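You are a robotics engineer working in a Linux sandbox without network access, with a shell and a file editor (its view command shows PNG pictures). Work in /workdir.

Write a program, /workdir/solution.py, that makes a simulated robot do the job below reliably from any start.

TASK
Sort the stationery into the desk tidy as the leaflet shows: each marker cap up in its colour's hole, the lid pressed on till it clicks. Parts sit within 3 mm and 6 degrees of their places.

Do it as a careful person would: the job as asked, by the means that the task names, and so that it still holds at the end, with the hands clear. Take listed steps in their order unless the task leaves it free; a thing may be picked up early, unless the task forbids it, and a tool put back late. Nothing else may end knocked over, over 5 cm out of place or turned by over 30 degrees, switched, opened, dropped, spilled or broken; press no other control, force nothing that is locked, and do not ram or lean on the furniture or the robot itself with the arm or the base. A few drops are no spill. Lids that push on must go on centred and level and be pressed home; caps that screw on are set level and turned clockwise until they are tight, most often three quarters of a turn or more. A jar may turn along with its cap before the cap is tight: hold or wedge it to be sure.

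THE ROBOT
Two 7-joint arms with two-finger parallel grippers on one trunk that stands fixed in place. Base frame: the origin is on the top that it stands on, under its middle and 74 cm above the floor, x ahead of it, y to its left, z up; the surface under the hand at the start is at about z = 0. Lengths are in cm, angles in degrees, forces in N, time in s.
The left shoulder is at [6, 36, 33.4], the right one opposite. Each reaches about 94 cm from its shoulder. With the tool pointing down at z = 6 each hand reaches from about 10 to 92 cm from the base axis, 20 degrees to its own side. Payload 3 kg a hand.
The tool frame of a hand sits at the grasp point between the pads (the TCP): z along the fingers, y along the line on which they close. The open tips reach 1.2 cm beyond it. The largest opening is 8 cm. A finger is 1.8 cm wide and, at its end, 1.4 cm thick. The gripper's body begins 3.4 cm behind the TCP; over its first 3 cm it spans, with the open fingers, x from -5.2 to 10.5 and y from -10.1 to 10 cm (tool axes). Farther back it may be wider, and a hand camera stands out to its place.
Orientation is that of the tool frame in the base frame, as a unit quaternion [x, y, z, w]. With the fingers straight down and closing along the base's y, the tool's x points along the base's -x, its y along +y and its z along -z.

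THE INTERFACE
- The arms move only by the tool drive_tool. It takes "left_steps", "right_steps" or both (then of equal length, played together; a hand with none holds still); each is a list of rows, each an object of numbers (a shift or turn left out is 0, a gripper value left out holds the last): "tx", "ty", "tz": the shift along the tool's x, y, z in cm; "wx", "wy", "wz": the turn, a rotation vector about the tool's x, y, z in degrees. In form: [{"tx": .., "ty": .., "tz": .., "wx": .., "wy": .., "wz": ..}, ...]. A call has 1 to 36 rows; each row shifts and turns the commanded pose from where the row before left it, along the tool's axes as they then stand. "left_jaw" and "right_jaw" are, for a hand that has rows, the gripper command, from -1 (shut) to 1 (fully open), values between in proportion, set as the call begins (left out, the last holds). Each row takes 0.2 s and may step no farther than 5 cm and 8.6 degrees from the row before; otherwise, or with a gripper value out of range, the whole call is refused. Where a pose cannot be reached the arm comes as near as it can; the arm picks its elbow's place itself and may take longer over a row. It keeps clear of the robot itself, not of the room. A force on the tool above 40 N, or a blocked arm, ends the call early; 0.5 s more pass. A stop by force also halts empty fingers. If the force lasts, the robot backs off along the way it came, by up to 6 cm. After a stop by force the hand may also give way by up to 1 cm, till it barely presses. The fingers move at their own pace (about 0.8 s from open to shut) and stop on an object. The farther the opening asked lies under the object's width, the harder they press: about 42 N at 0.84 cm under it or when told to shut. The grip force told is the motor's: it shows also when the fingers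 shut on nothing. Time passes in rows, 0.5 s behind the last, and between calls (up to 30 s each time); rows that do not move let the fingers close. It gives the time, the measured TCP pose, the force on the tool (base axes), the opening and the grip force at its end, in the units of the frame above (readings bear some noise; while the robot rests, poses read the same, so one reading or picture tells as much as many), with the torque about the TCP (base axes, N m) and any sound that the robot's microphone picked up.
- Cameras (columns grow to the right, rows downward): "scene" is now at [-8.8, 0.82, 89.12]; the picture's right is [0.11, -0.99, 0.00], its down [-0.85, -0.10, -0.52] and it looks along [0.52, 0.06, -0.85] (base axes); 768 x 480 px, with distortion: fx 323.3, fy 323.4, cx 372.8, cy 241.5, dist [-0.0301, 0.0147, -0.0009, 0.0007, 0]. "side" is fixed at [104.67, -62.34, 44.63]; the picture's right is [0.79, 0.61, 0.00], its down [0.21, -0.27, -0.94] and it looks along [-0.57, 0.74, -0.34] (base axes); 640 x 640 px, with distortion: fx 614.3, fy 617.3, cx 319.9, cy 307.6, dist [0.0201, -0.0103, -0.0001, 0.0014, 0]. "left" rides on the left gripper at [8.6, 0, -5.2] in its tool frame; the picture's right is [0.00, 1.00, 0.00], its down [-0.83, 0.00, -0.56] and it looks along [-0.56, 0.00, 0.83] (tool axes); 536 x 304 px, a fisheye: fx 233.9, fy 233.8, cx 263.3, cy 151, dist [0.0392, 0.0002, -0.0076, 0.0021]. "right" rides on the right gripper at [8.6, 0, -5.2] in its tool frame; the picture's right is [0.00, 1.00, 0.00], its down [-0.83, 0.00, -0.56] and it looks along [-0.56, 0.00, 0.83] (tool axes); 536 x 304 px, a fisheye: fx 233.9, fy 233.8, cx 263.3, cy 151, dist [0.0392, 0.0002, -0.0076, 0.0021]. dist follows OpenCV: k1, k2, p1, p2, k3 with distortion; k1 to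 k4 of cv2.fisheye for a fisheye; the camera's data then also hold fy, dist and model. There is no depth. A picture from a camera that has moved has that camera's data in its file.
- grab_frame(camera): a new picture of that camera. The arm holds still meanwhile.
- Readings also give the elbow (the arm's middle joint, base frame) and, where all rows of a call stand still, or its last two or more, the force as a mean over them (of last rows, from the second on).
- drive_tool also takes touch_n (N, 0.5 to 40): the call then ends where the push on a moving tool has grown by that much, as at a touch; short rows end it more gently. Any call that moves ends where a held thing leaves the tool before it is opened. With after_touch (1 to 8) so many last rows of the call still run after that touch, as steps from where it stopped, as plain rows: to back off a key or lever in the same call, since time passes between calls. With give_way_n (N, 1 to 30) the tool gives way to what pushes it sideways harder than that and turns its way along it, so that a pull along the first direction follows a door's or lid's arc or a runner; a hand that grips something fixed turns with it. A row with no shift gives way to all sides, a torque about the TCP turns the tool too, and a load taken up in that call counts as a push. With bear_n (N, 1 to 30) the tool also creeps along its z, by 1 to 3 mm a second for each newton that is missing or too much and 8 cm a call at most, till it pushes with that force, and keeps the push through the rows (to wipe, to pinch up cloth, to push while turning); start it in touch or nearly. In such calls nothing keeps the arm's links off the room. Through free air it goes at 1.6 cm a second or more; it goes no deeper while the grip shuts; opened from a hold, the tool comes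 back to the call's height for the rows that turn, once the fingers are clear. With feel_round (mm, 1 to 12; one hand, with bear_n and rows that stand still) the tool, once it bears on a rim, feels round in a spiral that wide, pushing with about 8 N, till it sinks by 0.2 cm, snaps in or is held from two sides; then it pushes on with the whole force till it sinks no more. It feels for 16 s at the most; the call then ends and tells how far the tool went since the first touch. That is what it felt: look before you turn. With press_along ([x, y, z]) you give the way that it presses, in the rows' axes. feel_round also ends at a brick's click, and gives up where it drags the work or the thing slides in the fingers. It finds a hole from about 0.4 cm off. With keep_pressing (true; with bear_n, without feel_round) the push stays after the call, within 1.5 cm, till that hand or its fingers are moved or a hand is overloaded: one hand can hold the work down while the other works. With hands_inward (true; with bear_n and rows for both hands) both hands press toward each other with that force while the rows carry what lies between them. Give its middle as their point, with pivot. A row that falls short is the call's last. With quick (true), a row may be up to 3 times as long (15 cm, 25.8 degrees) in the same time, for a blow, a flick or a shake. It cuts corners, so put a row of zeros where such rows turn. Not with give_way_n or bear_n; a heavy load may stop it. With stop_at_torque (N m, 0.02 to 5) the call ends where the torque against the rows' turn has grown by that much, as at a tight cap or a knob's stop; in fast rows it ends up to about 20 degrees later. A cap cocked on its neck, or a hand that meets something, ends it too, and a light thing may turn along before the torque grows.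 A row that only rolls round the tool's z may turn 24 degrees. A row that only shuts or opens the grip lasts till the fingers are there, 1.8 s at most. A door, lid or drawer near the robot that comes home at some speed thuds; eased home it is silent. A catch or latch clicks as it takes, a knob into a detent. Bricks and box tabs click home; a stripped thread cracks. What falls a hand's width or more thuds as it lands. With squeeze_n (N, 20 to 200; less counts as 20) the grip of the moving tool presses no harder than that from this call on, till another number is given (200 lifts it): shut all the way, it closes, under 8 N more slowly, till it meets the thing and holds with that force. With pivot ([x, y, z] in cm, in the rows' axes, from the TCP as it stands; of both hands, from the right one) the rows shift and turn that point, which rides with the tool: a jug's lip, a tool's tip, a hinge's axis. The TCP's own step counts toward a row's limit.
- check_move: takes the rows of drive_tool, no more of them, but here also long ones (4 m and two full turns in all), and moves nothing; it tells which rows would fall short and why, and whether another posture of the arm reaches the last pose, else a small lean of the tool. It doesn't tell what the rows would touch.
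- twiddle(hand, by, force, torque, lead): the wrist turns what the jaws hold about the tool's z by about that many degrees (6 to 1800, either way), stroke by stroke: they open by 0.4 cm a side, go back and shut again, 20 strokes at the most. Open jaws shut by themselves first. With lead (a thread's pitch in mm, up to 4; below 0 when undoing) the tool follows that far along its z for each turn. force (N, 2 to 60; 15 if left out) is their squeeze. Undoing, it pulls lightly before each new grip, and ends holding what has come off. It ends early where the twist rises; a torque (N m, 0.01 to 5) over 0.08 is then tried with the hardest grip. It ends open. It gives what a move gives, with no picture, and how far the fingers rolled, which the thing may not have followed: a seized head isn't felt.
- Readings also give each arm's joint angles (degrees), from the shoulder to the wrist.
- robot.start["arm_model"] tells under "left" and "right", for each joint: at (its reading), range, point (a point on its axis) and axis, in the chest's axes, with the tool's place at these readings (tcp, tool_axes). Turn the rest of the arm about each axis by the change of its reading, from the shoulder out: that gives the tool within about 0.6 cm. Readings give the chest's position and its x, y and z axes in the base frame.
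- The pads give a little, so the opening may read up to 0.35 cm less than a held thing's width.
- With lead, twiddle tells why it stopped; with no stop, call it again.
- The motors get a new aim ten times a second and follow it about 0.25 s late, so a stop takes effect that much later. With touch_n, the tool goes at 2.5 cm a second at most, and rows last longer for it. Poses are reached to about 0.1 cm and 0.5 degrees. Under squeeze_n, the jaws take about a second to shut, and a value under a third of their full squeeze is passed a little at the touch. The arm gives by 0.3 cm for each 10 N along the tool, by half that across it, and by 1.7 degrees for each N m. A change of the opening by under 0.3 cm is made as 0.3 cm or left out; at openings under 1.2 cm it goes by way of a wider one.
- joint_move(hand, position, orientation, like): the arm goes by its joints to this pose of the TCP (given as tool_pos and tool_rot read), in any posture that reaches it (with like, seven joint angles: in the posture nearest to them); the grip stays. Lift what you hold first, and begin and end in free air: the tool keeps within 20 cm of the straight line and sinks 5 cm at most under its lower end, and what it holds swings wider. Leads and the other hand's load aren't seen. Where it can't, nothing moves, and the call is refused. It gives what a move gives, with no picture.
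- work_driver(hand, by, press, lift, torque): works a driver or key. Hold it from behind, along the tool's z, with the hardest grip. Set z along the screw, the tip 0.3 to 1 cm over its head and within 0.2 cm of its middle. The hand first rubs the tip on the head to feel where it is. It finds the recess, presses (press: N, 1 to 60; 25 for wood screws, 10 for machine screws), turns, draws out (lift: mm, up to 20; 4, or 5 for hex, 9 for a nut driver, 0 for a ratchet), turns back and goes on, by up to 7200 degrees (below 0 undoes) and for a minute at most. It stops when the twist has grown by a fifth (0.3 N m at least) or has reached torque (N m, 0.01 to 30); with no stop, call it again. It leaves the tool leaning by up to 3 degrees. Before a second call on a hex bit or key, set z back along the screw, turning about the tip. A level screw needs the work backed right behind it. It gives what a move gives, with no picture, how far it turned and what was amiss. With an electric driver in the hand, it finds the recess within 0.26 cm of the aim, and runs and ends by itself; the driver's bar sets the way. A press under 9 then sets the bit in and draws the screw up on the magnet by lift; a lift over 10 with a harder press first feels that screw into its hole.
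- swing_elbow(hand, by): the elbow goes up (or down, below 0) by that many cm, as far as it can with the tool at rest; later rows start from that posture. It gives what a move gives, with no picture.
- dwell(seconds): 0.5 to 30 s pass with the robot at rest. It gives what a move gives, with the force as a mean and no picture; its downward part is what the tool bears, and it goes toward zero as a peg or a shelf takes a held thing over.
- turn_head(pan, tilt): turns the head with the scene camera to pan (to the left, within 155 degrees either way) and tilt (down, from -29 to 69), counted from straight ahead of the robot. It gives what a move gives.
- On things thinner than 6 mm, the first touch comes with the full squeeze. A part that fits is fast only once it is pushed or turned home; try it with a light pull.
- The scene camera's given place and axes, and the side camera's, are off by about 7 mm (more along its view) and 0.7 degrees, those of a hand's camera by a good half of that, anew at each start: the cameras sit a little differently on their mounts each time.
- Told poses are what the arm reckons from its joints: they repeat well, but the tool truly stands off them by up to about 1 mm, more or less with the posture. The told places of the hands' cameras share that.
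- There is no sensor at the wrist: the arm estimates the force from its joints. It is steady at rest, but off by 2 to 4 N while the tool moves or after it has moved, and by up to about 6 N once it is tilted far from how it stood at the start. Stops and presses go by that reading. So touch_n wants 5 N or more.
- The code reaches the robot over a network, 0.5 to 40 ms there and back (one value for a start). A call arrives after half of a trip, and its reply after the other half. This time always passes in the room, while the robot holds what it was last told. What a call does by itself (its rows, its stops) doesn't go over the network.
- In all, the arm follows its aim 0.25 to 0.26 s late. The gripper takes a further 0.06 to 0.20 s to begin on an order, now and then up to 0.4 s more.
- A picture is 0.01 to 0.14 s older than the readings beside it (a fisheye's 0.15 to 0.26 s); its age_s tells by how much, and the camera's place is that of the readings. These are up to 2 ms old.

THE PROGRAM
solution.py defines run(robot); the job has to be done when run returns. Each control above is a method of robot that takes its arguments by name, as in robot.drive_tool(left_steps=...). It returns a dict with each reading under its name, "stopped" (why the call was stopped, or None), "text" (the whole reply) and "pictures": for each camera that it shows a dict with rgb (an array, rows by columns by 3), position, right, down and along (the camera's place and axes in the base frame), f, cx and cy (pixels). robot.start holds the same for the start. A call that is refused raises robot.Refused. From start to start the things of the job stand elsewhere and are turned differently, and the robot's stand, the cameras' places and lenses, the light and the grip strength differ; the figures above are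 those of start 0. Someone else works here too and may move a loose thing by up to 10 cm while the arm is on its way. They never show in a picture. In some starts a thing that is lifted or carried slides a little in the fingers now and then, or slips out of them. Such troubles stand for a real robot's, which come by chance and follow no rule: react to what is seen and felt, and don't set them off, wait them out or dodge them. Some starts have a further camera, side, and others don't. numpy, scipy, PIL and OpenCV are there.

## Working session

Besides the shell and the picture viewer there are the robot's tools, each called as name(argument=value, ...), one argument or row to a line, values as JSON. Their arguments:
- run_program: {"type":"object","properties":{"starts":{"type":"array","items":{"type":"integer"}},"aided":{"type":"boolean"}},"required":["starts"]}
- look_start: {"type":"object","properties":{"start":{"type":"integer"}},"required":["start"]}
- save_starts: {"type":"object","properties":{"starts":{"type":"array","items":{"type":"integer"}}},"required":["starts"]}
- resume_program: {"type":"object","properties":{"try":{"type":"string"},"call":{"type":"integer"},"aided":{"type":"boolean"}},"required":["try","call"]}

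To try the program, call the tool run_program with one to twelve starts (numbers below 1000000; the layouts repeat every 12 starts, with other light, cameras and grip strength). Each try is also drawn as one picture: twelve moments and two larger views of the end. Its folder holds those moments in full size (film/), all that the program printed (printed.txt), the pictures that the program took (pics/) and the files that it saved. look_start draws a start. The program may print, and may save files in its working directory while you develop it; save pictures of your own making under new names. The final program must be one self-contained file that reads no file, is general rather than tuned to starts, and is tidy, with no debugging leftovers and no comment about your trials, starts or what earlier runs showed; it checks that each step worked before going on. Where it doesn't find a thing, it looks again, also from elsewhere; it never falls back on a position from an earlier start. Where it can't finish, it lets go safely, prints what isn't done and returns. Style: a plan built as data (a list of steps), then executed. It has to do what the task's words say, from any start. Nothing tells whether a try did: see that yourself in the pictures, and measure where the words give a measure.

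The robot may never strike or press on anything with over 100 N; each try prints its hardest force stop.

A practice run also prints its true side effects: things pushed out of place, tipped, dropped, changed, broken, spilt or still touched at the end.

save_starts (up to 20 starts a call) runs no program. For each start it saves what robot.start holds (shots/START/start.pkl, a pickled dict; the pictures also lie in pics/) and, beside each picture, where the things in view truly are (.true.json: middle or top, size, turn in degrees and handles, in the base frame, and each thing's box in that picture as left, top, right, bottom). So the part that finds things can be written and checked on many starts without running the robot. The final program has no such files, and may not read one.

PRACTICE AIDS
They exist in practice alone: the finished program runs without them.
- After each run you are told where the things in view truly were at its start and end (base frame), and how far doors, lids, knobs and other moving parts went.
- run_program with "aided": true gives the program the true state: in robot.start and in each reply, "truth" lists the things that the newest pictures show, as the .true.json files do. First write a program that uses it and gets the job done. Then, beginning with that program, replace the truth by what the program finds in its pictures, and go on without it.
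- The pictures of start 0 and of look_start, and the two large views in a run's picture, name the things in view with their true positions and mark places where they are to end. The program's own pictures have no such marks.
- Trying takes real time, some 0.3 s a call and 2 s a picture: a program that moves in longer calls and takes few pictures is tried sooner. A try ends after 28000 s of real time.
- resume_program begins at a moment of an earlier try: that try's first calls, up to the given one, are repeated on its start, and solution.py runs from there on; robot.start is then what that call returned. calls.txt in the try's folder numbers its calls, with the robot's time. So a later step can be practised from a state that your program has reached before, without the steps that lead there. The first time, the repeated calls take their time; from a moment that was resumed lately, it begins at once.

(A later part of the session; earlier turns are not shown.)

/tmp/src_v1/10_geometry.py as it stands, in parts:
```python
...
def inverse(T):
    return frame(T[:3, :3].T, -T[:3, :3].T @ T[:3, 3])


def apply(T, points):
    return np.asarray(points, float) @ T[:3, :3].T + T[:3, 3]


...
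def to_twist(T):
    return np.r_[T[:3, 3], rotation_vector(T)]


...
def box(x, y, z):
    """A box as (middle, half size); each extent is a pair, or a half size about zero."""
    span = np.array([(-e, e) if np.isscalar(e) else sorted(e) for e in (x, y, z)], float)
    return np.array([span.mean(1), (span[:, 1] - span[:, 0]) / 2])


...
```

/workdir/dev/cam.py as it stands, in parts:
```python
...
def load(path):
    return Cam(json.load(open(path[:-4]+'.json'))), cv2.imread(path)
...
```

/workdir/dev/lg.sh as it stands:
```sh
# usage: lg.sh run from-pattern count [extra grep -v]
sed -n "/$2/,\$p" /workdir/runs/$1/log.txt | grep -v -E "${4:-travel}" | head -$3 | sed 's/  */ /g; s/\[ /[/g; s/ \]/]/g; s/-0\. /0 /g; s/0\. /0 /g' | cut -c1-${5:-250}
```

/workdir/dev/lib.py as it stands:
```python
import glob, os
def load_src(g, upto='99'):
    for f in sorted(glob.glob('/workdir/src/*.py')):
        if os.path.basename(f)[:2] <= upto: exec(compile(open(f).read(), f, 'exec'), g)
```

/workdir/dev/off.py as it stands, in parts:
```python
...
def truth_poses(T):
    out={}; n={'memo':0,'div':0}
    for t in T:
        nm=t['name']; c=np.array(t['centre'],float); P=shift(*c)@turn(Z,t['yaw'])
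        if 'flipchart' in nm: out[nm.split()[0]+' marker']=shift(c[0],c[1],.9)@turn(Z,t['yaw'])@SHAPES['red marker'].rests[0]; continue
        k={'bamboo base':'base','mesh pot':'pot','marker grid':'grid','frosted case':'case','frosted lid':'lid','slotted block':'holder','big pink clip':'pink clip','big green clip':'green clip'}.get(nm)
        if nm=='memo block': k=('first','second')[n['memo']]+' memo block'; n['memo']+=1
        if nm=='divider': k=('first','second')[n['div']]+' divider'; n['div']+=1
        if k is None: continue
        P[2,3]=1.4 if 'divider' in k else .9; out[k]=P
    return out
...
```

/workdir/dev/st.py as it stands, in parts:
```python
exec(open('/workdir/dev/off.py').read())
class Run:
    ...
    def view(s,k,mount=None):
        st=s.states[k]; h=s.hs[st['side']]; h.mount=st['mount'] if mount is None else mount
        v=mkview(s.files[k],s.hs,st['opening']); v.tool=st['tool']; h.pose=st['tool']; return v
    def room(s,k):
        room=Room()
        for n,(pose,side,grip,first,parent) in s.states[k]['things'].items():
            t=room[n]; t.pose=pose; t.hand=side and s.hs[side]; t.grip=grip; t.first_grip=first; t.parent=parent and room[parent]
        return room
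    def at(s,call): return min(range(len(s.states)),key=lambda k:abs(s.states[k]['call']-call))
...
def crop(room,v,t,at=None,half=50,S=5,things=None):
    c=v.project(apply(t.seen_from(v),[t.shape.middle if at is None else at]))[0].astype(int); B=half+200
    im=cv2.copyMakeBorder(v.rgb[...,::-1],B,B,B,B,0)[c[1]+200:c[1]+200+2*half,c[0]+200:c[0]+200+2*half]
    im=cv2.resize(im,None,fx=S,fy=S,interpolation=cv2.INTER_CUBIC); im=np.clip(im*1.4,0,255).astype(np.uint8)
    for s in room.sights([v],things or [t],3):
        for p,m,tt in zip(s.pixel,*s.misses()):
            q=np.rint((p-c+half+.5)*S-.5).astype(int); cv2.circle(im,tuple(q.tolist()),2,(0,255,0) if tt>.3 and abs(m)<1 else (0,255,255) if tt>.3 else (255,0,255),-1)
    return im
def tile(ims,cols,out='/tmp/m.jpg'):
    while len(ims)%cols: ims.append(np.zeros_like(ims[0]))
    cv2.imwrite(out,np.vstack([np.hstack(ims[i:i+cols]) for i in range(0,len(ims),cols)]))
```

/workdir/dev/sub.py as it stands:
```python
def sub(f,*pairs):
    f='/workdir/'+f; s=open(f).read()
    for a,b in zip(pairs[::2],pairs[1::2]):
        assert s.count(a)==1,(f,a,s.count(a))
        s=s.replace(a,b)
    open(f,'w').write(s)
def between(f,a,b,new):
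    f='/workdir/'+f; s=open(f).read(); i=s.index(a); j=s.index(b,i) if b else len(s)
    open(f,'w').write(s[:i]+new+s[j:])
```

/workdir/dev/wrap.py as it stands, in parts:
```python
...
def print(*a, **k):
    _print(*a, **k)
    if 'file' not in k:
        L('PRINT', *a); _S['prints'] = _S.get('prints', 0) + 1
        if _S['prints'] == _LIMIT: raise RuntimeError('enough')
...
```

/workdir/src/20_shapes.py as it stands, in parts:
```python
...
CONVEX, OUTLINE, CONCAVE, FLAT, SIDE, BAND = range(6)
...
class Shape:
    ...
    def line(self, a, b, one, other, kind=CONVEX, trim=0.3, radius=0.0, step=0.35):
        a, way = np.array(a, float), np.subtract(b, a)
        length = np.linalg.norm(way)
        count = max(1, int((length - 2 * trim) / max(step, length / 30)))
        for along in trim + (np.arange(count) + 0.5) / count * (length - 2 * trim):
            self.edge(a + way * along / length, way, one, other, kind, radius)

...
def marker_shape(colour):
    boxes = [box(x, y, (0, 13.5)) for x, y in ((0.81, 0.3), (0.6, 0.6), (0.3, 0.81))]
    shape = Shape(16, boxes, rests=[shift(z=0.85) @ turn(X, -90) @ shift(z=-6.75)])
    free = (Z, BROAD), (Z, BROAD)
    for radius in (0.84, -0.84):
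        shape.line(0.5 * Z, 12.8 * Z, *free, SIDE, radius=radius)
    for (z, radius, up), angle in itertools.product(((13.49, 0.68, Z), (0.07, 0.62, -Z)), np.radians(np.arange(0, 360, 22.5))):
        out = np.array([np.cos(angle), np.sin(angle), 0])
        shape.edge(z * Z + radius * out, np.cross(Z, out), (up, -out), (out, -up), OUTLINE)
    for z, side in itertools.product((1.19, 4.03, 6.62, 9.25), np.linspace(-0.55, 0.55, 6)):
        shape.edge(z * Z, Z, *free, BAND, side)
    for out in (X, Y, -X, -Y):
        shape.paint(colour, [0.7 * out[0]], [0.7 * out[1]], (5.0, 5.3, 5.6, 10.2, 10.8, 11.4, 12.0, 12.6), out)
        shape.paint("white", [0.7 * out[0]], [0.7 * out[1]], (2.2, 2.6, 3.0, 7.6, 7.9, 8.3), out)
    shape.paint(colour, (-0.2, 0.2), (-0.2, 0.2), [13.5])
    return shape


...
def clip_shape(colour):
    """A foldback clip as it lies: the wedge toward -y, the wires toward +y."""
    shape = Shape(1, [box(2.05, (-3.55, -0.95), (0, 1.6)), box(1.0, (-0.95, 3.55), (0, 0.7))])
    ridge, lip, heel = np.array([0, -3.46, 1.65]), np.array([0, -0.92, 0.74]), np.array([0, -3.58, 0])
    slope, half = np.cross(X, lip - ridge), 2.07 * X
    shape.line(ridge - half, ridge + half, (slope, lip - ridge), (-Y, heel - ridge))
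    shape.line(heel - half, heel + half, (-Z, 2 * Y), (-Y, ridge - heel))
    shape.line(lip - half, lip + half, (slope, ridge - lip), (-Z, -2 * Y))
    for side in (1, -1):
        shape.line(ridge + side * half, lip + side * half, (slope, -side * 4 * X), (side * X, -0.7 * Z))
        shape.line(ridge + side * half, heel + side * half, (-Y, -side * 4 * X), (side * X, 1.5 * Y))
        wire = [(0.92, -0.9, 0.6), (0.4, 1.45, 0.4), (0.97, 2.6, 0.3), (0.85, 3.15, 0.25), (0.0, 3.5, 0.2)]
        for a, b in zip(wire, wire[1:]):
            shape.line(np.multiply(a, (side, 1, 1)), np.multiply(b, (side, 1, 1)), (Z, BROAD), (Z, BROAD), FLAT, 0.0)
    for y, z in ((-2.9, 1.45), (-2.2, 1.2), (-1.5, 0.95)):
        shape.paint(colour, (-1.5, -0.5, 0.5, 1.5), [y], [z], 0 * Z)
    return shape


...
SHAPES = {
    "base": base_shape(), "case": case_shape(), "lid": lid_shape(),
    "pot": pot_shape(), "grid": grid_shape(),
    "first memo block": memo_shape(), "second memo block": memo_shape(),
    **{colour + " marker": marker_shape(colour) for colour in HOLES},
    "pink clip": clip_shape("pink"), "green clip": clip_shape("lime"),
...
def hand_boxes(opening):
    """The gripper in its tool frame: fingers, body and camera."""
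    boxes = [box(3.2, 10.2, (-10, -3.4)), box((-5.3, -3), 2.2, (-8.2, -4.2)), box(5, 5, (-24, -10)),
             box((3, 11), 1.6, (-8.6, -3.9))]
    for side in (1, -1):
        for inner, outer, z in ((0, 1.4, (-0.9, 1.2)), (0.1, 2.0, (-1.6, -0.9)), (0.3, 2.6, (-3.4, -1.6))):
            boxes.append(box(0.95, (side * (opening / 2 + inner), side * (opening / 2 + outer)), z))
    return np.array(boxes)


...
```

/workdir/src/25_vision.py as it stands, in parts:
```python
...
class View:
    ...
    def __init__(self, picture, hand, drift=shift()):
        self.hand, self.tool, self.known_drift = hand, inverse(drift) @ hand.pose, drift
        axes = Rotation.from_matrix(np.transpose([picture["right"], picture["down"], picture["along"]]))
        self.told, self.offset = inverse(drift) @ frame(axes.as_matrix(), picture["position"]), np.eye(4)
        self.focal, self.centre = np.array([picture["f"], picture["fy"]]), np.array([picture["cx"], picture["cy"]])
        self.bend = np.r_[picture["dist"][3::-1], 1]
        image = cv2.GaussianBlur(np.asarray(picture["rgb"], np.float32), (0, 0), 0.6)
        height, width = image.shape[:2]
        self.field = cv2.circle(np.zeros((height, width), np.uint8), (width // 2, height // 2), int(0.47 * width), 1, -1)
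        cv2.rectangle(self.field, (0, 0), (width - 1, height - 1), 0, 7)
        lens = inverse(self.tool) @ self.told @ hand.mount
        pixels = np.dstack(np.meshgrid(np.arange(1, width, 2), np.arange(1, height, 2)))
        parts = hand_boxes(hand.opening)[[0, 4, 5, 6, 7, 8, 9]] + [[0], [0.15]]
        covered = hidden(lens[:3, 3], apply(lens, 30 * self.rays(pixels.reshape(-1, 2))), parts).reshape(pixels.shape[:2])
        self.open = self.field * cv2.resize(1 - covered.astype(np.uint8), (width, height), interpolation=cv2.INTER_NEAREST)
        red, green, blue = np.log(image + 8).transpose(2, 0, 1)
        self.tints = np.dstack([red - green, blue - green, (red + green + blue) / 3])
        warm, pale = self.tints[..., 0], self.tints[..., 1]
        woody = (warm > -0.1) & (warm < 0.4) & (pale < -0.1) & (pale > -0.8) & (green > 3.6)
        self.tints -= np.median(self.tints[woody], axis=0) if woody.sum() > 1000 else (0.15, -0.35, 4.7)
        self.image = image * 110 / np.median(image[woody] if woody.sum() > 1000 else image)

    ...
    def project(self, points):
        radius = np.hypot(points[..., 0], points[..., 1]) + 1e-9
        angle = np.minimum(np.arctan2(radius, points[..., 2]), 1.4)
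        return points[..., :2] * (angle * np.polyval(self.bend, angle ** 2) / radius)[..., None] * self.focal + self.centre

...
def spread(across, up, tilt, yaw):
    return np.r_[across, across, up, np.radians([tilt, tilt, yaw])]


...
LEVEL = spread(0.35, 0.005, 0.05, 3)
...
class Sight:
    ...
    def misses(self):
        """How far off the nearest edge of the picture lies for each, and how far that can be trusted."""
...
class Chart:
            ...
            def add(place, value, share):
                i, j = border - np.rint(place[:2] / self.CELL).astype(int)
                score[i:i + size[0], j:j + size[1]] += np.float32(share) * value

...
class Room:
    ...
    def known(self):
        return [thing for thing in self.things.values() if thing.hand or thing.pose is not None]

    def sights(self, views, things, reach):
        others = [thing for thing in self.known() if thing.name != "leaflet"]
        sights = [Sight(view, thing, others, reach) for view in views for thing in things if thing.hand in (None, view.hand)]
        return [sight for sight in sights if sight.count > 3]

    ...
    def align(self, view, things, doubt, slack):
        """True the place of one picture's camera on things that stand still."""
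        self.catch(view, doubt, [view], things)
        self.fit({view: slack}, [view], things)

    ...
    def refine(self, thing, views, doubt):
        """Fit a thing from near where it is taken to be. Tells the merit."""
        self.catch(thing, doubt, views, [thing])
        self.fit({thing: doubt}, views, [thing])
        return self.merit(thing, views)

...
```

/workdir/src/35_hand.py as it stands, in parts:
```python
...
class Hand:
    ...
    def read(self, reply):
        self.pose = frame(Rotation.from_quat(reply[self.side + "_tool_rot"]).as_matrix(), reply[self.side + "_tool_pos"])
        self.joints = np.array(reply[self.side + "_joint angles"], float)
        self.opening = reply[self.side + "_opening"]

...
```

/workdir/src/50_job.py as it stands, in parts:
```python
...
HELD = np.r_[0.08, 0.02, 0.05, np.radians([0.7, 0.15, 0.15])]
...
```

```bash
cd /workdir && sed -n '623,636p' runs/017_start147/calls.txt | cut -c1-260; bash dev/lg.sh 017_start147 " 622 " 8 "travel|search" 200; for s in 137 138; do bash dev/lg.sh 017_start$s "== pink" 60 "travel|jaws|PRINT|search|line_up|choose" 235 | sed '/== lid/,$d' | sed 's/| parent \[[^]]*\]/|/'; done; cat > /tmp/a.py <<'E'
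exec(open('/workdir/dev/st.py').read())
ims=[]
r=Run('017_start147')
for c in (595,605,610,613,617,622):
    k=r.at(c); v=r.view(k); room=r.room(k); t=room['green clip']
    if not t.hand: room.align(v,[x for x in room.known() if x.parent or x.name=='base'],spread(.1,.08,.15,.15),spread(.1,.08,.15,.15)); room.refine(t,[v],LEVEL)
    ims.append(crop(room,v,t,half=90,S=3,things=[t,room['case'],room['second divider']]))
tile(ims,3)
E
python3 /tmp/a.py
```

```text
623 1047.5 s drive_tool
624 1048.7 s drive_tool
625 1049.8 s drive_tool
626 1051.0 s drive_tool
627 1052.1 s drive_tool
628 1055.0 s drive_tool
629 1056.3 s drive_tool
630 1059.6 s drive_tool
631 1061.8 s drive_tool
632 1063.1 s drive_tool
633 1064.7 s drive_tool
634 1064.7 s grab_frame
635 1065.7 s drive_tool
636 1070.9 s drive_tool
 622 1045.3 approach [46.92 23.97 2.18] y86.8 l3.3 [0.12 -0.05 0.12 0.08 0.07 -0.06] TRUE d[0.14 0.1 -0.12] dy-3.2 tilt5
 628 1055.0 stop touch [] [47.35, 23.98, 4.58] [-2.6, -1.3, 2.3] 0.0 
 631 1061.8 jaws 0 0.0 [46.88 23.91 4.33]
 634 1064.7 seated green clip False 1 [0.38 0.33] [-0.12 -0.37 0 -0.01 0 0.33] [0.89 0.62 48.] TRUE d[0.03 -0.12 -0.04] dy0.4 tilt5
 646 1082.3 seated green clip False 3 [0.38 1.6] [0 -0.38 0 0.02 -0.01 -1.6] [0.8 0.99 157.] TRUE d[0.05 0 -0.04] dy-1.5 tilt5
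 646 1082.3 PRINT green clip: not in its place
 646 1082.3 choose green clip left 5 [9. 19. 6. 148. 3. 15. -80.]
 651 1089.5 approach [46.89 23.93 2.14] y86.6 l3.2 [0.15 -0.05 0.1 0.1 0.09 -0.09] TRUE d[0.11 0.05 -0.16] dy-3.4 tilt5
 443 770.5 ===== pink clip
 448 778.6 approach [64.91 -16.24 0.9] y159.1 l0.0 [0 0 0 0 0 0.] TRUE d[-0.09 0.06 0.] dy-0.9 tilt5
 455 789.0 stop touch [] [64.93, -16.27, 2.13] [0.7, 1.0, 0.8] 8.0 
 473 814.7 lower True entry 1 height 4.30 [-0.01 0.01 4.31]
 477 819.5 seated pink clip False 1 [0.29 0.53] [0.06 0.29 0 0.01 0 -0.53] [0.92 0.96 51.] TRUE d[0 0.11 -0.05] dy-0.5 tilt5
 492 847.1 seated pink clip False 3 [0.28 0.74] [-0.1 0.26 0 0 0.01 -0.74] [0.82 0.99 147.] TRUE d[0.02 -0.04 -0.05] dy-0.7 tilt5
 500 867.3 approach [46.22 10.02 2.12] y89.3 l1.0 [-0.08 -0.07 0.06 0.1 -0.02 0.] TRUE d[0.03 0.01 -0.18] dy-0.7 tilt5
 505 876.0 stop touch [] [46.8, 9.95, 4.5] [0.0, -0.5, 0.1] 0.0 
 511 884.5 seated pink clip False 1 [0.21 0.07] [-0.19 0.09 0 -0.01 0 0.07] [0.85 0.92 48.] TRUE d[0 -0.13 -0.05] dy-0.9 tilt5
 526 914.4 joint_move right [45.3 23.15 9.28 117.61 -40.24 40.31 -74.97]
 528 916.7 seated pink clip True 3 [0.1 0.25] [-0.08 0.05 0 0.01 0.01 -0.25] [0.87 0.99 157.] TRUE d[0.03 -0.03 -0.05] dy-1.2 tilt5
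 528 916.7 ===== green clip
 536 934.7 approach [68.82 42.32 0.68] y74.7 l5.4 [0 0 0 0 0 0.] TRUE d[0.07 0.03 -0.02] dy-0.3 tilt4
 562 971.1 lower True entry 1 height 3.90 [-0.07 -0.02 3.94]
 566 975.9 seated green clip False 1 [0.27 1.07] [-0.01 0.27 0 -0.01 -0.01 1.07] [0.92 0.97 54.] TRUE d[-0.1 -0.05 -0.06] dy1.1 tilt5
 578 990.4 seated green clip False 3 [0.22 0.97] [0.1 0.19 0 0.01 -0.01 -0.96] [0.82 0.98 157.] TRUE d[-0.02 0.06 -0.06] dy-0.9 tilt5
 583 999.4 approach [46.28 23.83 2.25] y89.4 l2.6 [-0.04 -0.07 0.04 0.16 -0.04 0.01] TRUE d[-0.01 -0.08 -0.05] dy-0.6 tilt5
 589 1009.4 stop touch [] [46.87, 23.72, 4.51] [0.3, -1.2, 1.8] 0.0 
 595 1017.5 seated green clip False 1 [0.21 1.7] [0.2 0.07 0 -0.01 0.01 -1.69] [0.8 0.8 44.] TRUE d[-0.09 0.16 -0.06] dy-1.7 tilt5
 607 1035.0 seated green clip True 3 [0.15 0.78] [0.11 0.1 0 0.02 0 -0.78] [0.84 0.98 157.] TRUE d[-0.13 0.07 -0.06] dy-0.7 tilt5
 457 769.2 ===== pink clip
 462 777.1 approach [64.94 -16.15 0.89] y159.6 l0.0 [0 0 0 0 0 0.] TRUE d[-0.06 0.05 -0.01] dy-0.4 tilt5
 467 785.0 stop touch [] [64.89, -16.13, 2.12] [-0.1, 0.9, -0.4] 7.99 
 478 802.4 lower True entry 1 height 4.40 [0.01 0.04 4.48]
 482 807.1 seated pink clip False 1 [0.27 0.88] [-0.15 0.22 0 0 -0.01 0.88] [0.92 0.95 55.] TRUE d[-0.01 -0.08 -0.05] dy0.8 tilt5
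 497 836.2 joint_move right [45.26 23.07 9.3 117.75 -40.27 40.26 -74.91]
 499 838.5 seated pink clip False 3 [0.26 0.94] [-0.12 0.23 0 0 -0.02 -0.94] [0.88 0.99 157.] TRUE d[-0.02 -0.04 -0.05] dy-1.0 tilt5
 507 857.5 approach [46.25 9.97 2.23] y90.5 l2.4 [-0.17 0.09 0.09 0.02 0.14 -0.34] TRUE d[-0.04 -0.01 -0.07] dy0.5 tilt5
 512 866.3 stop touch [] [46.83, 10.14, 4.52] [-2.5, -0.9, -0.3] 0.0 
 518 874.4 seated pink clip True 1 [0.14 0.41] [-0.12 0.08 0 -0.01 0.02 0.4] [0.87 0.91 49.] TRUE d[-0.07 0.06 -0.05] dy1.3 tilt5
 518 874.4 ===== green clip
 523 881.4 approach [64.49 39.85 0.89] y24.1 l0.0 [-0.16 0.11 0.08 0.19 0.15 -0.01] TRUE d[-0.01 -0.05 -0.01] dy-0.9 tilt5
 545 911.5 lower True entry 1 height 4.10 [0 0 4.12]
 549 916.2 seated green clip True 1 [0.14 1.1] [-0.02 -0.14 0 0 0.01 1.1] [0.76 0.97 54.] TRUE d[-0.14 -0.04 -0.05] dy1.0 tilt5
```

View /tmp/m.jpg

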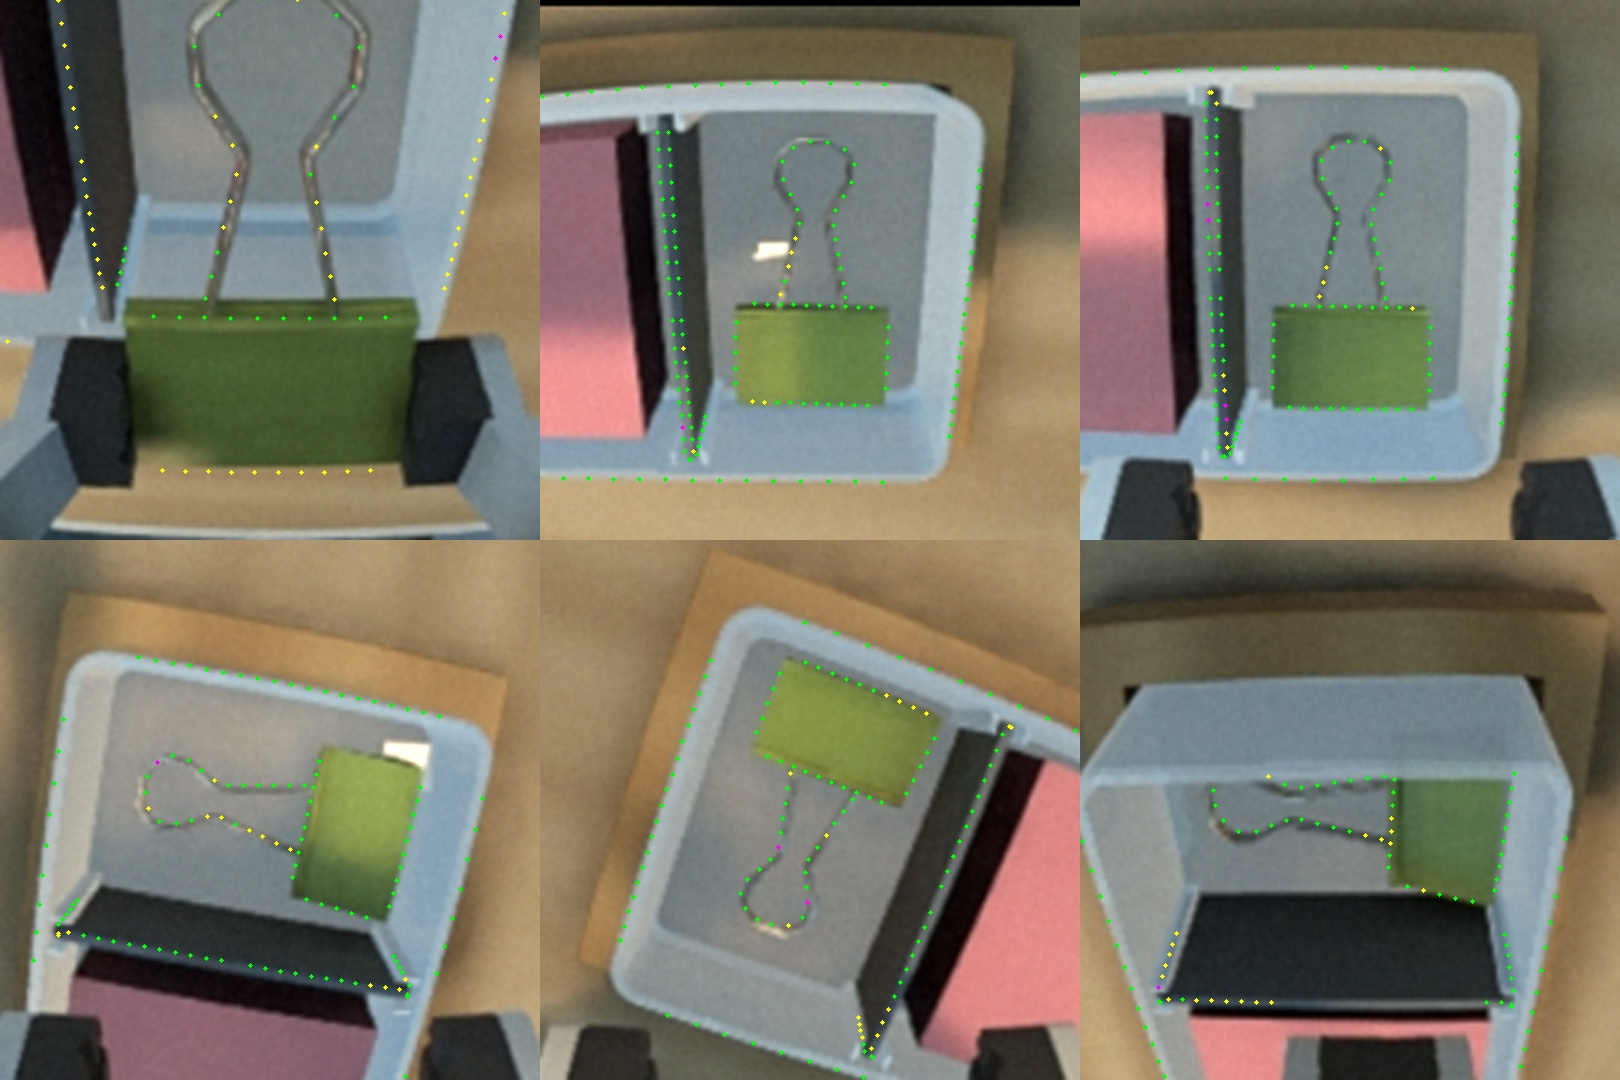

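```bash
cd /workdir && cat > dev/t21.py <<'E'
exec(open('/workdir/dev/off.py').read())
import collections
NM={'bamboo base':'base','mesh pot':'pot','marker grid':'grid','frosted case':'case','frosted lid':'lid','big pink clip':'pink clip','big green clip':'green clip','memo block':'block','divider':'divider'}
def tr(T,name,m):
    c=[t for t in T if NM.get(t['name'],t['name'].replace(' flipchart','')) in (name,name.split()[-1])]
    return min(c,key=lambda t:np.linalg.norm(m-t['centre'])) if c else None
PAR={'pot':'base','grid':'pot','case':'base'}
res=collections.defaultdict(list)
for pat in sys.argv[1:]:
  for d in sorted(glob.glob('/workdir/runs/%s*/states.pkl'%pat)):
    S=pickle.load(open(d,'rb')); seen=set()
    for k,st in enumerate(S):
        if 'drift' not in st or st['step'] in seen: continue
        if k+1<len(S) and 'drift' in S[k+1] and S[k+1]['call']-st['call']<=7: continue
        n=st['step']; seen.add(n); p=PAR.get(n,'grid' if 'marker' in n else 'case'); sh=SHAPES[n]
        pm=apply(st['things'][p][0],SHAPES[p].middle); tp=tr(st['truth'],p,pm); row=[]
        for g in (st['things'][n][3],st['fitted']):
            m=apply(inverse(st['drift'])@st['tool']@g,sh.middle-([0,0,.3] if 'clip' in n else 0)); t=tr(st['truth'],n,m)
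            if t is None or tp is None: break
            e=(m-pm)-(np.array(t['centre'])-tp['centre']); e=st['tool'][:3,:3].T@e
            row+=list(e[[2,1]] if 'marker' in n else e[:2])
        if len(row)==4: res[n if 'clip' in n else n.split()[-1]].append(row)
for n,r in res.items():
    r=np.array(r); print('%-10s n%2d first mean %s sd %s max %s | fitted mean %s sd %s max %s'%(n,len(r),r[:,:2].mean(0),r[:,:2].std(0),np.abs(r[:,:2]).max(0),r[:,2:].mean(0),r[:,2:].std(0),np.abs(r[:,2:]).max(0)))
E
python3 dev/t21.py 017; bash dev/lg.sh 017_start147 "== blue" 14 "travel|jaws|search|choose" 235;  bash dev/lg.sh 017_start141 "== lid" 14 "travel" 235; bash dev/lg.sh 017_start139 "== second div" 20 "travel|search|choose|jaws" 235 | sed 's/| parent \[[^]]*\]/|/' | head -14
```

```text
pot        n 6 first mean [-0.01  0.01] sd [0.05 0.05] max [0.07 0.12] | fitted mean [0.04 0.02] sd [0.04 0.06] max [0.1  0.12]
grid       n 6 first mean [-0.  0.] sd [0.08 0.05] max [0.14 0.09] | fitted mean [ 0.04 -0.  ] sd [0.03 0.03] max [0.08 0.05]
marker     n24 first mean [-0.07 -0.  ] sd [0.1  0.11] max [0.24 0.2 ] | fitted mean [-0.2 -0. ] sd [0.06 0.09] max [0.28 0.2 ]
case       n 6 first mean [0.04 0.01] sd [0.18 0.09] max [0.39 0.16] | fitted mean [ 0.04 -0.01] sd [0.18 0.07] max [0.39 0.15]
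divider    n12 first mean [-0.12  0.03] sd [0.11 0.07] max [0.38 0.15] | fitted mean [0.03 0.02] sd [0.11 0.06] max [0.3 0.1]
block      n12 first mean [-0.03 -0.01] sd [0.13 0.06] max [0.29 0.09] | fitted mean [-0.03 -0.01] sd [0.07 0.06] max [0.16 0.11]
pink clip  n 6 first mean [0.05 0.01] sd [0.06 0.08] max [0.12 0.15] | fitted mean [0.04 0.  ] sd [0.11 0.04] max [0.17 0.07]
green clip n 6 first mean [ 0.   -0.04] sd [0.09 0.04] max [0.12 0.11] | fitted mean [-0.02 -0.06] sd [0.21 0.03] max [0.26 0.11]
lid        n 6 first mean [0.02 0.04] sd [0.1  0.05] max [0.19 0.12] | fitted mean [0.05 0.03] sd [0.05 0.05] max [0.12 0.11]
 163 275.9 ===== blue marker
 168 286.8 approach [69.34 11.29 1.76] y94.0 l90.0 [0.02 -0.05 0.09 -0.16 -0.09 -0.03] TRUE d[0.01 -0.08 0.06] dy0.0 tilt90
 175 297.4 stop touch [] [58.02, 10.5, 2.15] [-0.2, -1.0, 2.6] 3.21 
 183 312.5 line_up grip [-0.03 0.03 -0.04 -0.48 -0.04 -0.03] [0.96 0.86 9.] TRUE d[-0.03 0.31 0.12] dy-0.6 tilt27 | parent [0.88 0.72 194.] TRUE d[0.24 0.13 -0.06] dy-0.1 tilt0 drift [-0.19 -0.07 0.05 0 0.13 0.02]
 189 319.7 line_up grip [-0.01 0.01 -0.03 -0.07 -0.02 -0.02] [0.92 0.66 11.] TRUE d[0.03 0.34 -0.] dy0.4 tilt3 | parent [0 0 0.] TRUE d[0.24 0.13 -0.06] dy-0.1 tilt0 drift [-0.19 -0.07 0.05 0 0.13 0.02]
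 195 329.5 stop touch [] [44.66, 2.1, 22.62] [0.3, 1.5, 3.6] 1.61 
 195 329.5 lower False entry 1 height 0.00 [-0.01 -0.03 8.94]
 197 331.7 line_up grip [-0.01 0.01 -0.05 -0.2 0.07 -0.06] [0.95 0.68 11.] TRUE d[-0.01 0.37 -0.05] dy-0.2 tilt3 | parent [0 0 0.] TRUE d[0.14 0.13 -0.06] dy-0.1 tilt0 drift [-0.19 -0.07 0.05 0 0.13 0.02]
 203 341.5 stop touch [] [44.65, 2.0, 22.61] [0.2, 1.0, 4.2] 1.61 
 203 341.5 lower False entry 1 height 0.00 [-0.03 -0.12 8.93]
 205 343.6 line_up grip [-0.18 0 -0.1 -0.21 0 -0.02] [1. 0.65 5.] TRUE d[0.02 0.36 0.08] dy-0.5 tilt2 | parent [0 0 0.] TRUE d[0.14 0.13 -0.06] dy-0.1 tilt0 drift [-0.19 -0.07 0.05 0 0.13 0.02]
 208 349.8 stop touch [] [44.69, 1.85, 22.85] [-0.7, 2.2, 3.7] 1.61 
 208 349.8 lower False entry 1 height 0.00 [0.03 -0.01 9.]
 210 352.0 line_up grip [-0.19 -0.01 -0.09 0.17 -0.06 0.08] [0.92 0.65 7.] TRUE d[0.06 0.31 0.04] dy0.3 tilt2 | parent [0 0 0.] TRUE d[0.14 0.13 -0.06] dy-0.1 tilt0 drift [-0.19 -0.07 0.05 0 0.13 0.02]
 643 1074.7 ===== lid
 643 1074.7 choose lid left 0 [-14. 20 -4. 150 7. 11. -25.]
 648 1084.9 search lid True [45.91 49.96 0.9] y-0.1 l0.0 [(1.49, 0.96), (1.44, 0.96), (1.29, 0.9), (0.92, 0.55)] TRUE d[-0.09 -0.04 -0.] dy-0.1 tilt0
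 648 1084.9 approach [45.91 49.96 0.9] y-0.1 l0.0 [-0.03 -0.05 0.03 0.06 0.02 0.02] TRUE d[-0.09 -0.04 -0.] dy-0.1 tilt0
 656 1097.6 jaws 0 0.0 [45.91 50.04 3.57]
 657 1099.7 jaws 3.2 3.19 [45.91 50.04 3.56]
 659 1102.5 PRINT lid: the fingers didn't get hold of the lid
 673 1119.4 search lid True [44.89 44.92 0.93] y0.4 l0.3 [(0.97, 0.26), (1.61, 0.95), (1.6, 0.95), (1.53, 0.94), (1.01, 0.54), (1.12, 0.64)] TRUE d[-0.1 -0.09 0.03] dy0.4 tilt0
 673 1119.4 choose lid left 1 [-20 18. 5. 154. -10 8. -185.]
 678 1126.6 joint_move left [-2.43 -8.89 -10.92 155.93 -3.12 32.84 -190.17]
 680 1129.1 search lid True [44.88 45.02 0.9] y0.4 l0.0 [(1.42, 0.91), (1.35, 0.89), (1.09, 0.69), (0.93, 0.58)] TRUE d[-0.12 0.02 -0.] dy0.4 tilt0
 680 1129.1 approach [44.88 45.02 0.9] y0.4 l0.0 [-0.03 -0.07 0.03 -0.01 0.03 -0.05] TRUE d[-0.12 0.02 -0.] dy0.4 tilt0
 688 1141.8 jaws 0 1.34 [44.85 45.02 3.53]
 694 1150.7 line_up grip [0.02 -0.01 -0.05 1.18 -0.21 -0.09] [0.95 0.9 40.] TRUE d[-0.01 -0.16 0.05] dy-0.1 tilt0 | parent [0.97 0.86 37.] TRUE d[-0.12 -0.03 0.01] dy0.8 tilt0 drift [-0.01 -0.08 0.08 -0.18 -0.02 -0.4]
 534 900.9 ===== second divider
 544 919.0 approach [48.5 -16.76 1.39] y88.5 l0.0 [0.03 -0.03 0.02 0.02 -0.01 0.01] TRUE d[0.5 0.44 -0.06] dy-0.5 tilt6
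 558 945.8 line_up grip [0.09 -0.03 -0.06 0.31 0.01 -0.06] [0.84 0.74 20.] TRUE d[-0.41 0.13 0.1] dy0.3 tilt0 | TRUE d[-0.03 -0.06 0.] dy0.4 tilt0 drift [-0.03 0.18 0.03 -0.21 -0.05 0.05]
 564 952.2 line_up grip [0.08 -0.03 -0.07 0.28 0.02 -0.01] [0.82 0.74 20.] TRUE d[-0.34 0.16 0.07] dy0.3 tilt0 | TRUE d[-0.03 -0.06 0.] dy0.4 tilt0 drift [-0.01 0.18 0.07 -0.09 0 0.05]
 570 959.8 stop touch [] [42.77, 6.71, 9.95] [-0.9, 0.3, 0.0] 0.18 
 570 959.8 lower False entry 1 height 0.00 [0.02 -0.02 4.15]
 572 961.2 line_up grip [0.09 -0.03 -0.06 0.2 0.01 -0.08] [0.84 0.74 20.] TRUE d[-0.38 0.08 0.1] dy0.0 tilt1 | TRUE d[-0.03 -0.06 0.] dy0.4 tilt0 drift [-0.03 0.17 0.07 0.02 -0.01 0.56]
 580 973.0 stop touch [] [42.87, 6.66, 9.14] [-0.8, -0.3, -1.4] 0.18 
 580 973.0 lower False entry 5 height 0.00 [0.01 -0.04 3.34]
 582 974.4 line_up grip [0.07 -0.02 -0.04 0.26 0.01 -0.1] [0.84 0.75 20.] TRUE d[-0.44 0.18 0.] dy-0.1 tilt1 | TRUE d[-0.23 0.04 0.] dy-0.6 tilt0 drift [0.04 0.09 0.07 0 0.07 0.23]
 592 990.5 lower True entry 5 height 0.00 [0.03 0.03 -0.01]
 671 1114.0 seated second divider True 1 [0.15 0.07] [0 0 0 0 0 0.] [0.89 0.94 30.] TRUE d[-0.21 0.19 -0.06] dy-0.2 tilt0
 671 1114.0 ===== first memo block
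 679 1146.2 approach [69.16 34.09 0.89] y7.4 l0.0 [0.02 -0.11 -0.02 0.12 0.04 0.06] TRUE d[-0.04 -0.01 -0.06] dy-0.6 tilt0
```

```bash
cd /workdir && cat > /tmp/a.py <<'E'
exec(open('/workdir/dev/st.py').read())
ims=[]
for n,c in (('017_start147',189),('017_start138',150),('017_start140',230)):
    r=Run(n); k=r.at(c)
    while not ('drift' in r.states[k] and 'drift' in r.states[k-1]): k+=1
    v=r.view(k); room=r.room(k); t=room[r.states[k]['step']]; t.grip=t.first_grip; print(n,r.states[k]['call'],t.name,to_twist(t.first_grip))
    ims.append(crop(room,v,t,at=(0,0,10),half=100,S=3,things=[t])[:,100:500])
tile(ims,3)
E
python3 /tmp/a.py
```

```text
017_start147 189 blue marker [-11.35   0.     0.41   1.21   1.21   1.21]
017_start138 149 green marker [-11.35   0.     0.46   1.21   1.21   1.21]
017_start140 246 red marker [-11.35   0.     0.44   1.21   1.21   1.21]
```

View /tmp/m.jpg

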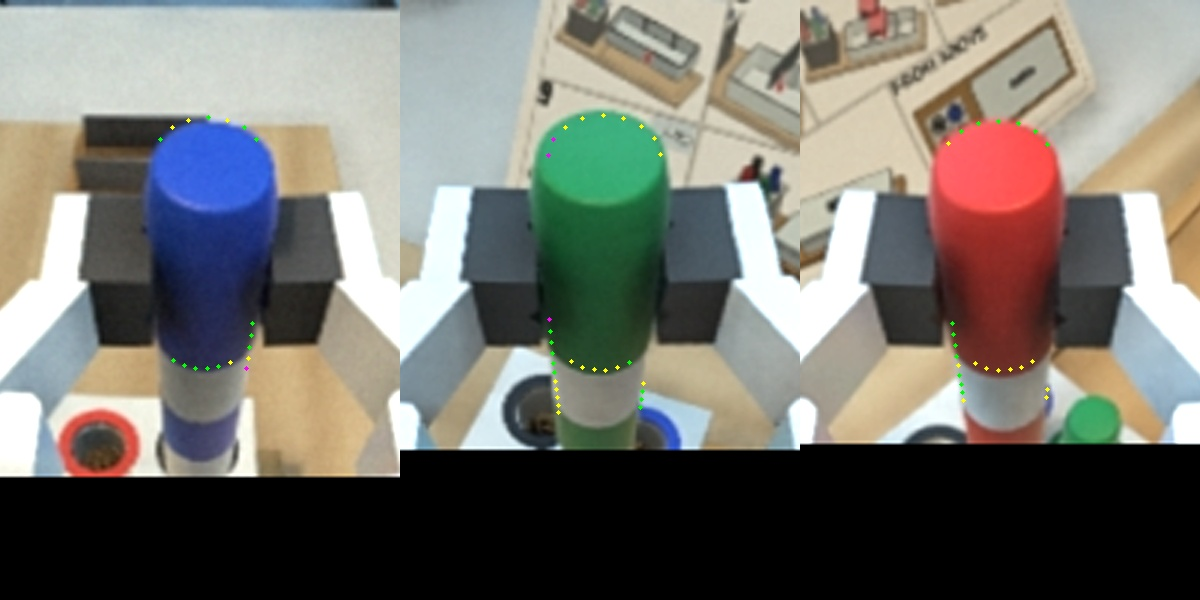

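```bash
cd /workdir && cat > /tmp/a.py <<'E'
exec(open('/workdir/dev/st.py').read())
ims=[]
for n,c in (('017_start147',189),('017_start138',150),('017_start140',70),('017_start139',30)):
    r=Run(n); v=r.view(r.at(c)); im=cv2.resize(v.rgb[...,::-1],None,fx=1.4,fy=1.4,interpolation=cv2.INTER_CUBIC)
    m=cv2.resize(v.open,im.shape[1::-1],interpolation=cv2.INTER_NEAREST); cv2.drawContours(im,cv2.findContours(m,cv2.RETR_LIST,cv2.CHAIN_APPROX_NONE)[0],-1,(0,0,255),1); ims.append(im[200:])
tile(ims,2)
E
python3 /tmp/a.py
```

```text
(no output)
```

View /tmp/m.jpg

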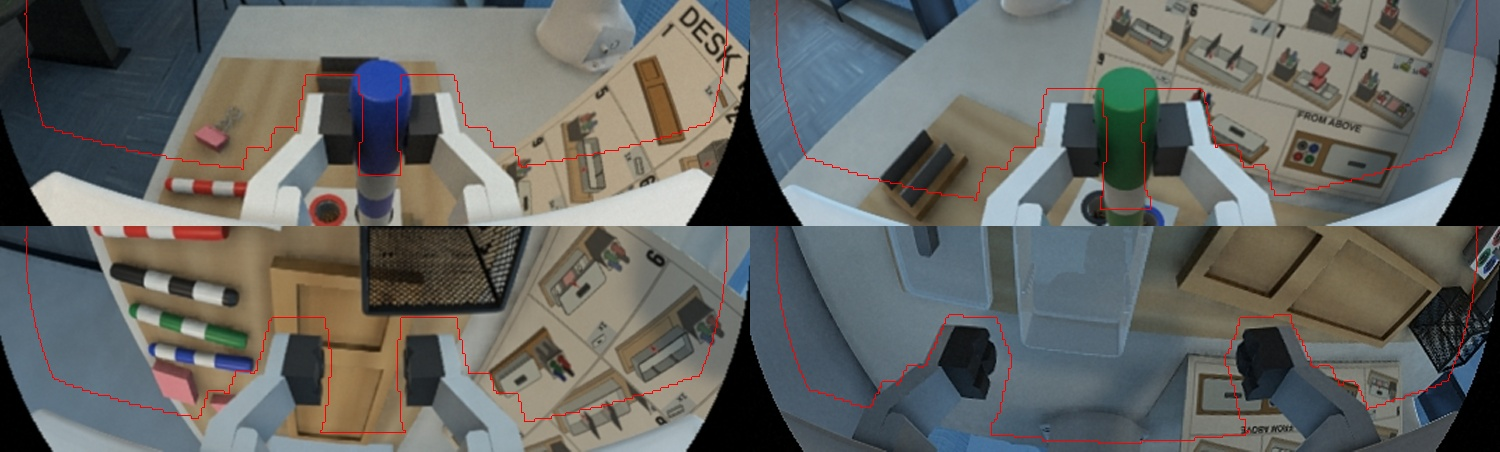

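```bash
cd /workdir && cat > /tmp/e.py <<'E'
exec(open('dev/sub.py').read())
sub('src/25_vision.py','parts = hand_boxes(hand.opening)[[0, 4, 5, 6, 7, 8, 9]] + [[0], [0.15]]','parts = np.array([box(2.3, 10.3, (-10, -3.3)), *hand_boxes(hand.opening)[4:] + [[0], [0.15]]])')
sub('src/20_shapes.py','(0.1, 2.0, (-1.6, -0.9)), (0.3, 2.6, (-3.4, -1.6))','(0.4, 2.0, (-1.6, -0.9)), (0.8, 2.6, (-3.4, -1.6))')
E
python3 /tmp/e.py; cat > /tmp/a.py <<'E'
exec(open('/workdir/dev/st.py').read())
import collections
D=collections.defaultdict(list); ims=[]
for s in (137,138,139,140,141,147):
    r=Run('017_start%d'%s)
    for k,st in enumerate(r.states):
        if 'drift' in st and 'marker' in st['step'] and not (s==147 and 'blue' in st['step']):
            v=r.view(k); room=r.room(k); t=room[st['step']]; t.grip=t.first_grip
            for sg in room.sights([v],[t],5):
                P=apply(sg.pose,sg.point); T=apply(t.grip,sg.point)
                out=np.sign(((sg.pixel-v.project(apply(sg.pose,sg.point*[0,0,1])))*sg.normal).sum(1)); up=np.sign(((v.project(apply(sg.pose,sg.point+[0,0,.1]))-sg.pixel)*sg.normal).sum(1))
                for p,tt,m,tr,o,u,sl in zip(sg.point,T,*sg.misses(),out,up,sg.slope):
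                    if tr<.3: continue
                    z=round(p[2],2)
                    if z in (1.19,4.03,6.62,9.25): D['band',z].append(m*u)
                    elif z==13.49: D['end',int(abs(tt[1])>.45)].append(m*o)
                    else: D['side',int(z//2*2)].append(m*o)
            if len(ims)<4 and k%3==0: ims.append(crop(room,v,t,at=(0,0,9.5),half=75,S=4,things=[t])[:,110:490])
for k in sorted(D): print(k,len(D[k]),np.percentile(D[k],[16,50,84]))
tile(ims,4)
E
python3 /tmp/a.py
```

```text
('band', np.float64(6.62)) 149 [-1.27 -0.4   0.38]
('band', np.float64(9.25)) 272 [-2.19 -1.32 -0.11]
('end', 0) 128 [-0.39  1.2   3.54]
('end', 1) 196 [0.14 1.53 3.24]
('side', 2) 10 [-0.3  -0.04  0.54]
('side', 4) 264 [-0.8   0.33  1.29]
('side', 6) 364 [-1.05  0.28  1.36]
('side', 8) 95 [-0.65  0.59  1.79]
```

View /tmp/m.jpg

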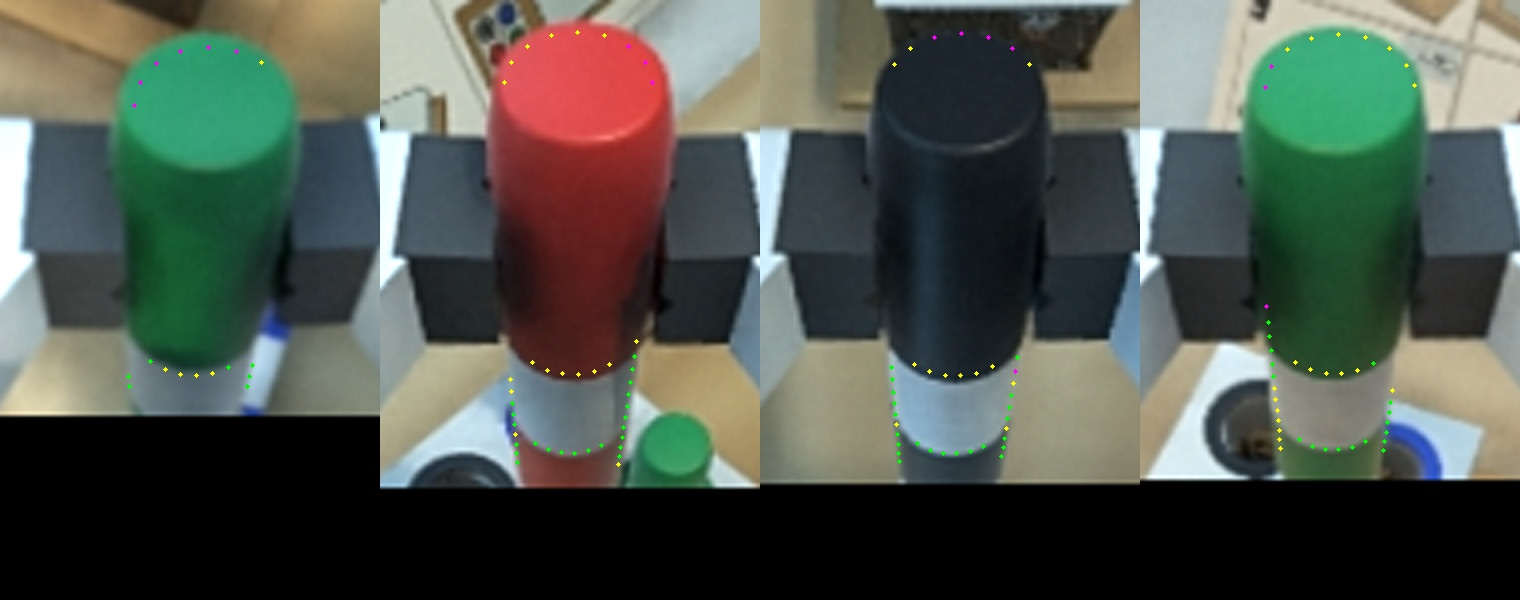

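```bash
cd /workdir && cat > /tmp/e.py <<'E'
exec(open('dev/sub.py').read())
sub('src/20_shapes.py','(13.49, 0.68, Z)','(13.49, 0.73, Z)','(1.19, 4.03, 6.62, 9.25)','(1.19, 4.03, 6.59, 9.15)',
'''    shape.line(lip - half, lip + half, (slope, ridge - lip), (-Z, -2 * Y))
''','''    shape.line(lip - half, lip + half, (slope, ridge - lip), (-Z, -2 * Y))
    shape.line(roll - half, roll + half, (slope, ridge - roll), (slope, 0.6 * (lip - roll)), FLAT)
''','''    slope, half = np.cross(X, lip - ridge), 2.07 * X
''','''    slope, half, roll = np.cross(X, lip - ridge), 2.07 * X, np.array([0, -1.2, 0.84])
''')
sub('dev/t21.py',"exec(open('/workdir/dev/off.py').read())","exec(open('/workdir/dev/st.py').read())\nREFIT=os.environ.get('REFIT'); HELD=np.r_[0.08, 0.02, 0.05, np.radians([0.7, 0.15, 0.15])]",
"        for g in (st['things'][n][3],st['fitted']):","""        if REFIT:
            if not any(w in n for w in REFIT.split(',')): continue
            r=Run(d.split('/')[-2]); v=r.view(k); room=r.room(k); t=room[n]; t.grip=t.first_grip; room.refine(t,[v],HELD); st['fitted']=t.grip
        for g in (st['things'][n][3],st['fitted']):""")
E
python3 /tmp/e.py; REFIT=marker,clip,div,case,block,pot python3 dev/t21.py 017
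cat > /tmp/a.py <<'E'
exec(open('/workdir/dev/st.py').read())
ims=[]
for s in (137,139,140,147):
    r=Run('017_start%d'%s)
    k=[k for k,st in enumerate(r.states) if 'drift' in st and st['step']=='green clip'][-1]
    v=r.view(k); room=r.room(k); t=room['green clip']; t.grip=t.first_grip
    ims.append(crop(room,v,t,at=(0,-.8,.6),half=100,S=3,things=[t])[:,110:490])
tile(ims,4)
E
python3 /tmp/a.py
```

```text
pot        n 6 first mean [-0.01  0.01] sd [0.05 0.05] max [0.07 0.12] | fitted mean [0.04 0.02] sd [0.03 0.04] max [0.09 0.09]
marker     n24 first mean [-0.07 -0.  ] sd [0.1  0.11] max [0.24 0.2 ] | fitted mean [-0.11 -0.  ] sd [0.06 0.09] max [0.19 0.2 ]
case       n 6 first mean [0.04 0.01] sd [0.18 0.09] max [0.39 0.16] | fitted mean [0.04 0.01] sd [0.18 0.09] max [0.39 0.14]
divider    n12 first mean [-0.12  0.03] sd [0.11 0.07] max [0.38 0.15] | fitted mean [0.04 0.02] sd [0.1  0.06] max [0.24 0.11]
block      n12 first mean [-0.03 -0.01] sd [0.13 0.06] max [0.29 0.09] | fitted mean [-0.03 -0.01] sd [0.07 0.06] max [0.17 0.11]
pink clip  n 6 first mean [0.05 0.01] sd [0.06 0.08] max [0.12 0.15] | fitted mean [0.07 0.  ] sd [0.08 0.04] max [0.14 0.07]
green clip n 6 first mean [ 0.   -0.04] sd [0.09 0.04] max [0.12 0.11] | fitted mean [ 0.03 -0.06] sd [0.17 0.02] max [0.24 0.09]
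```

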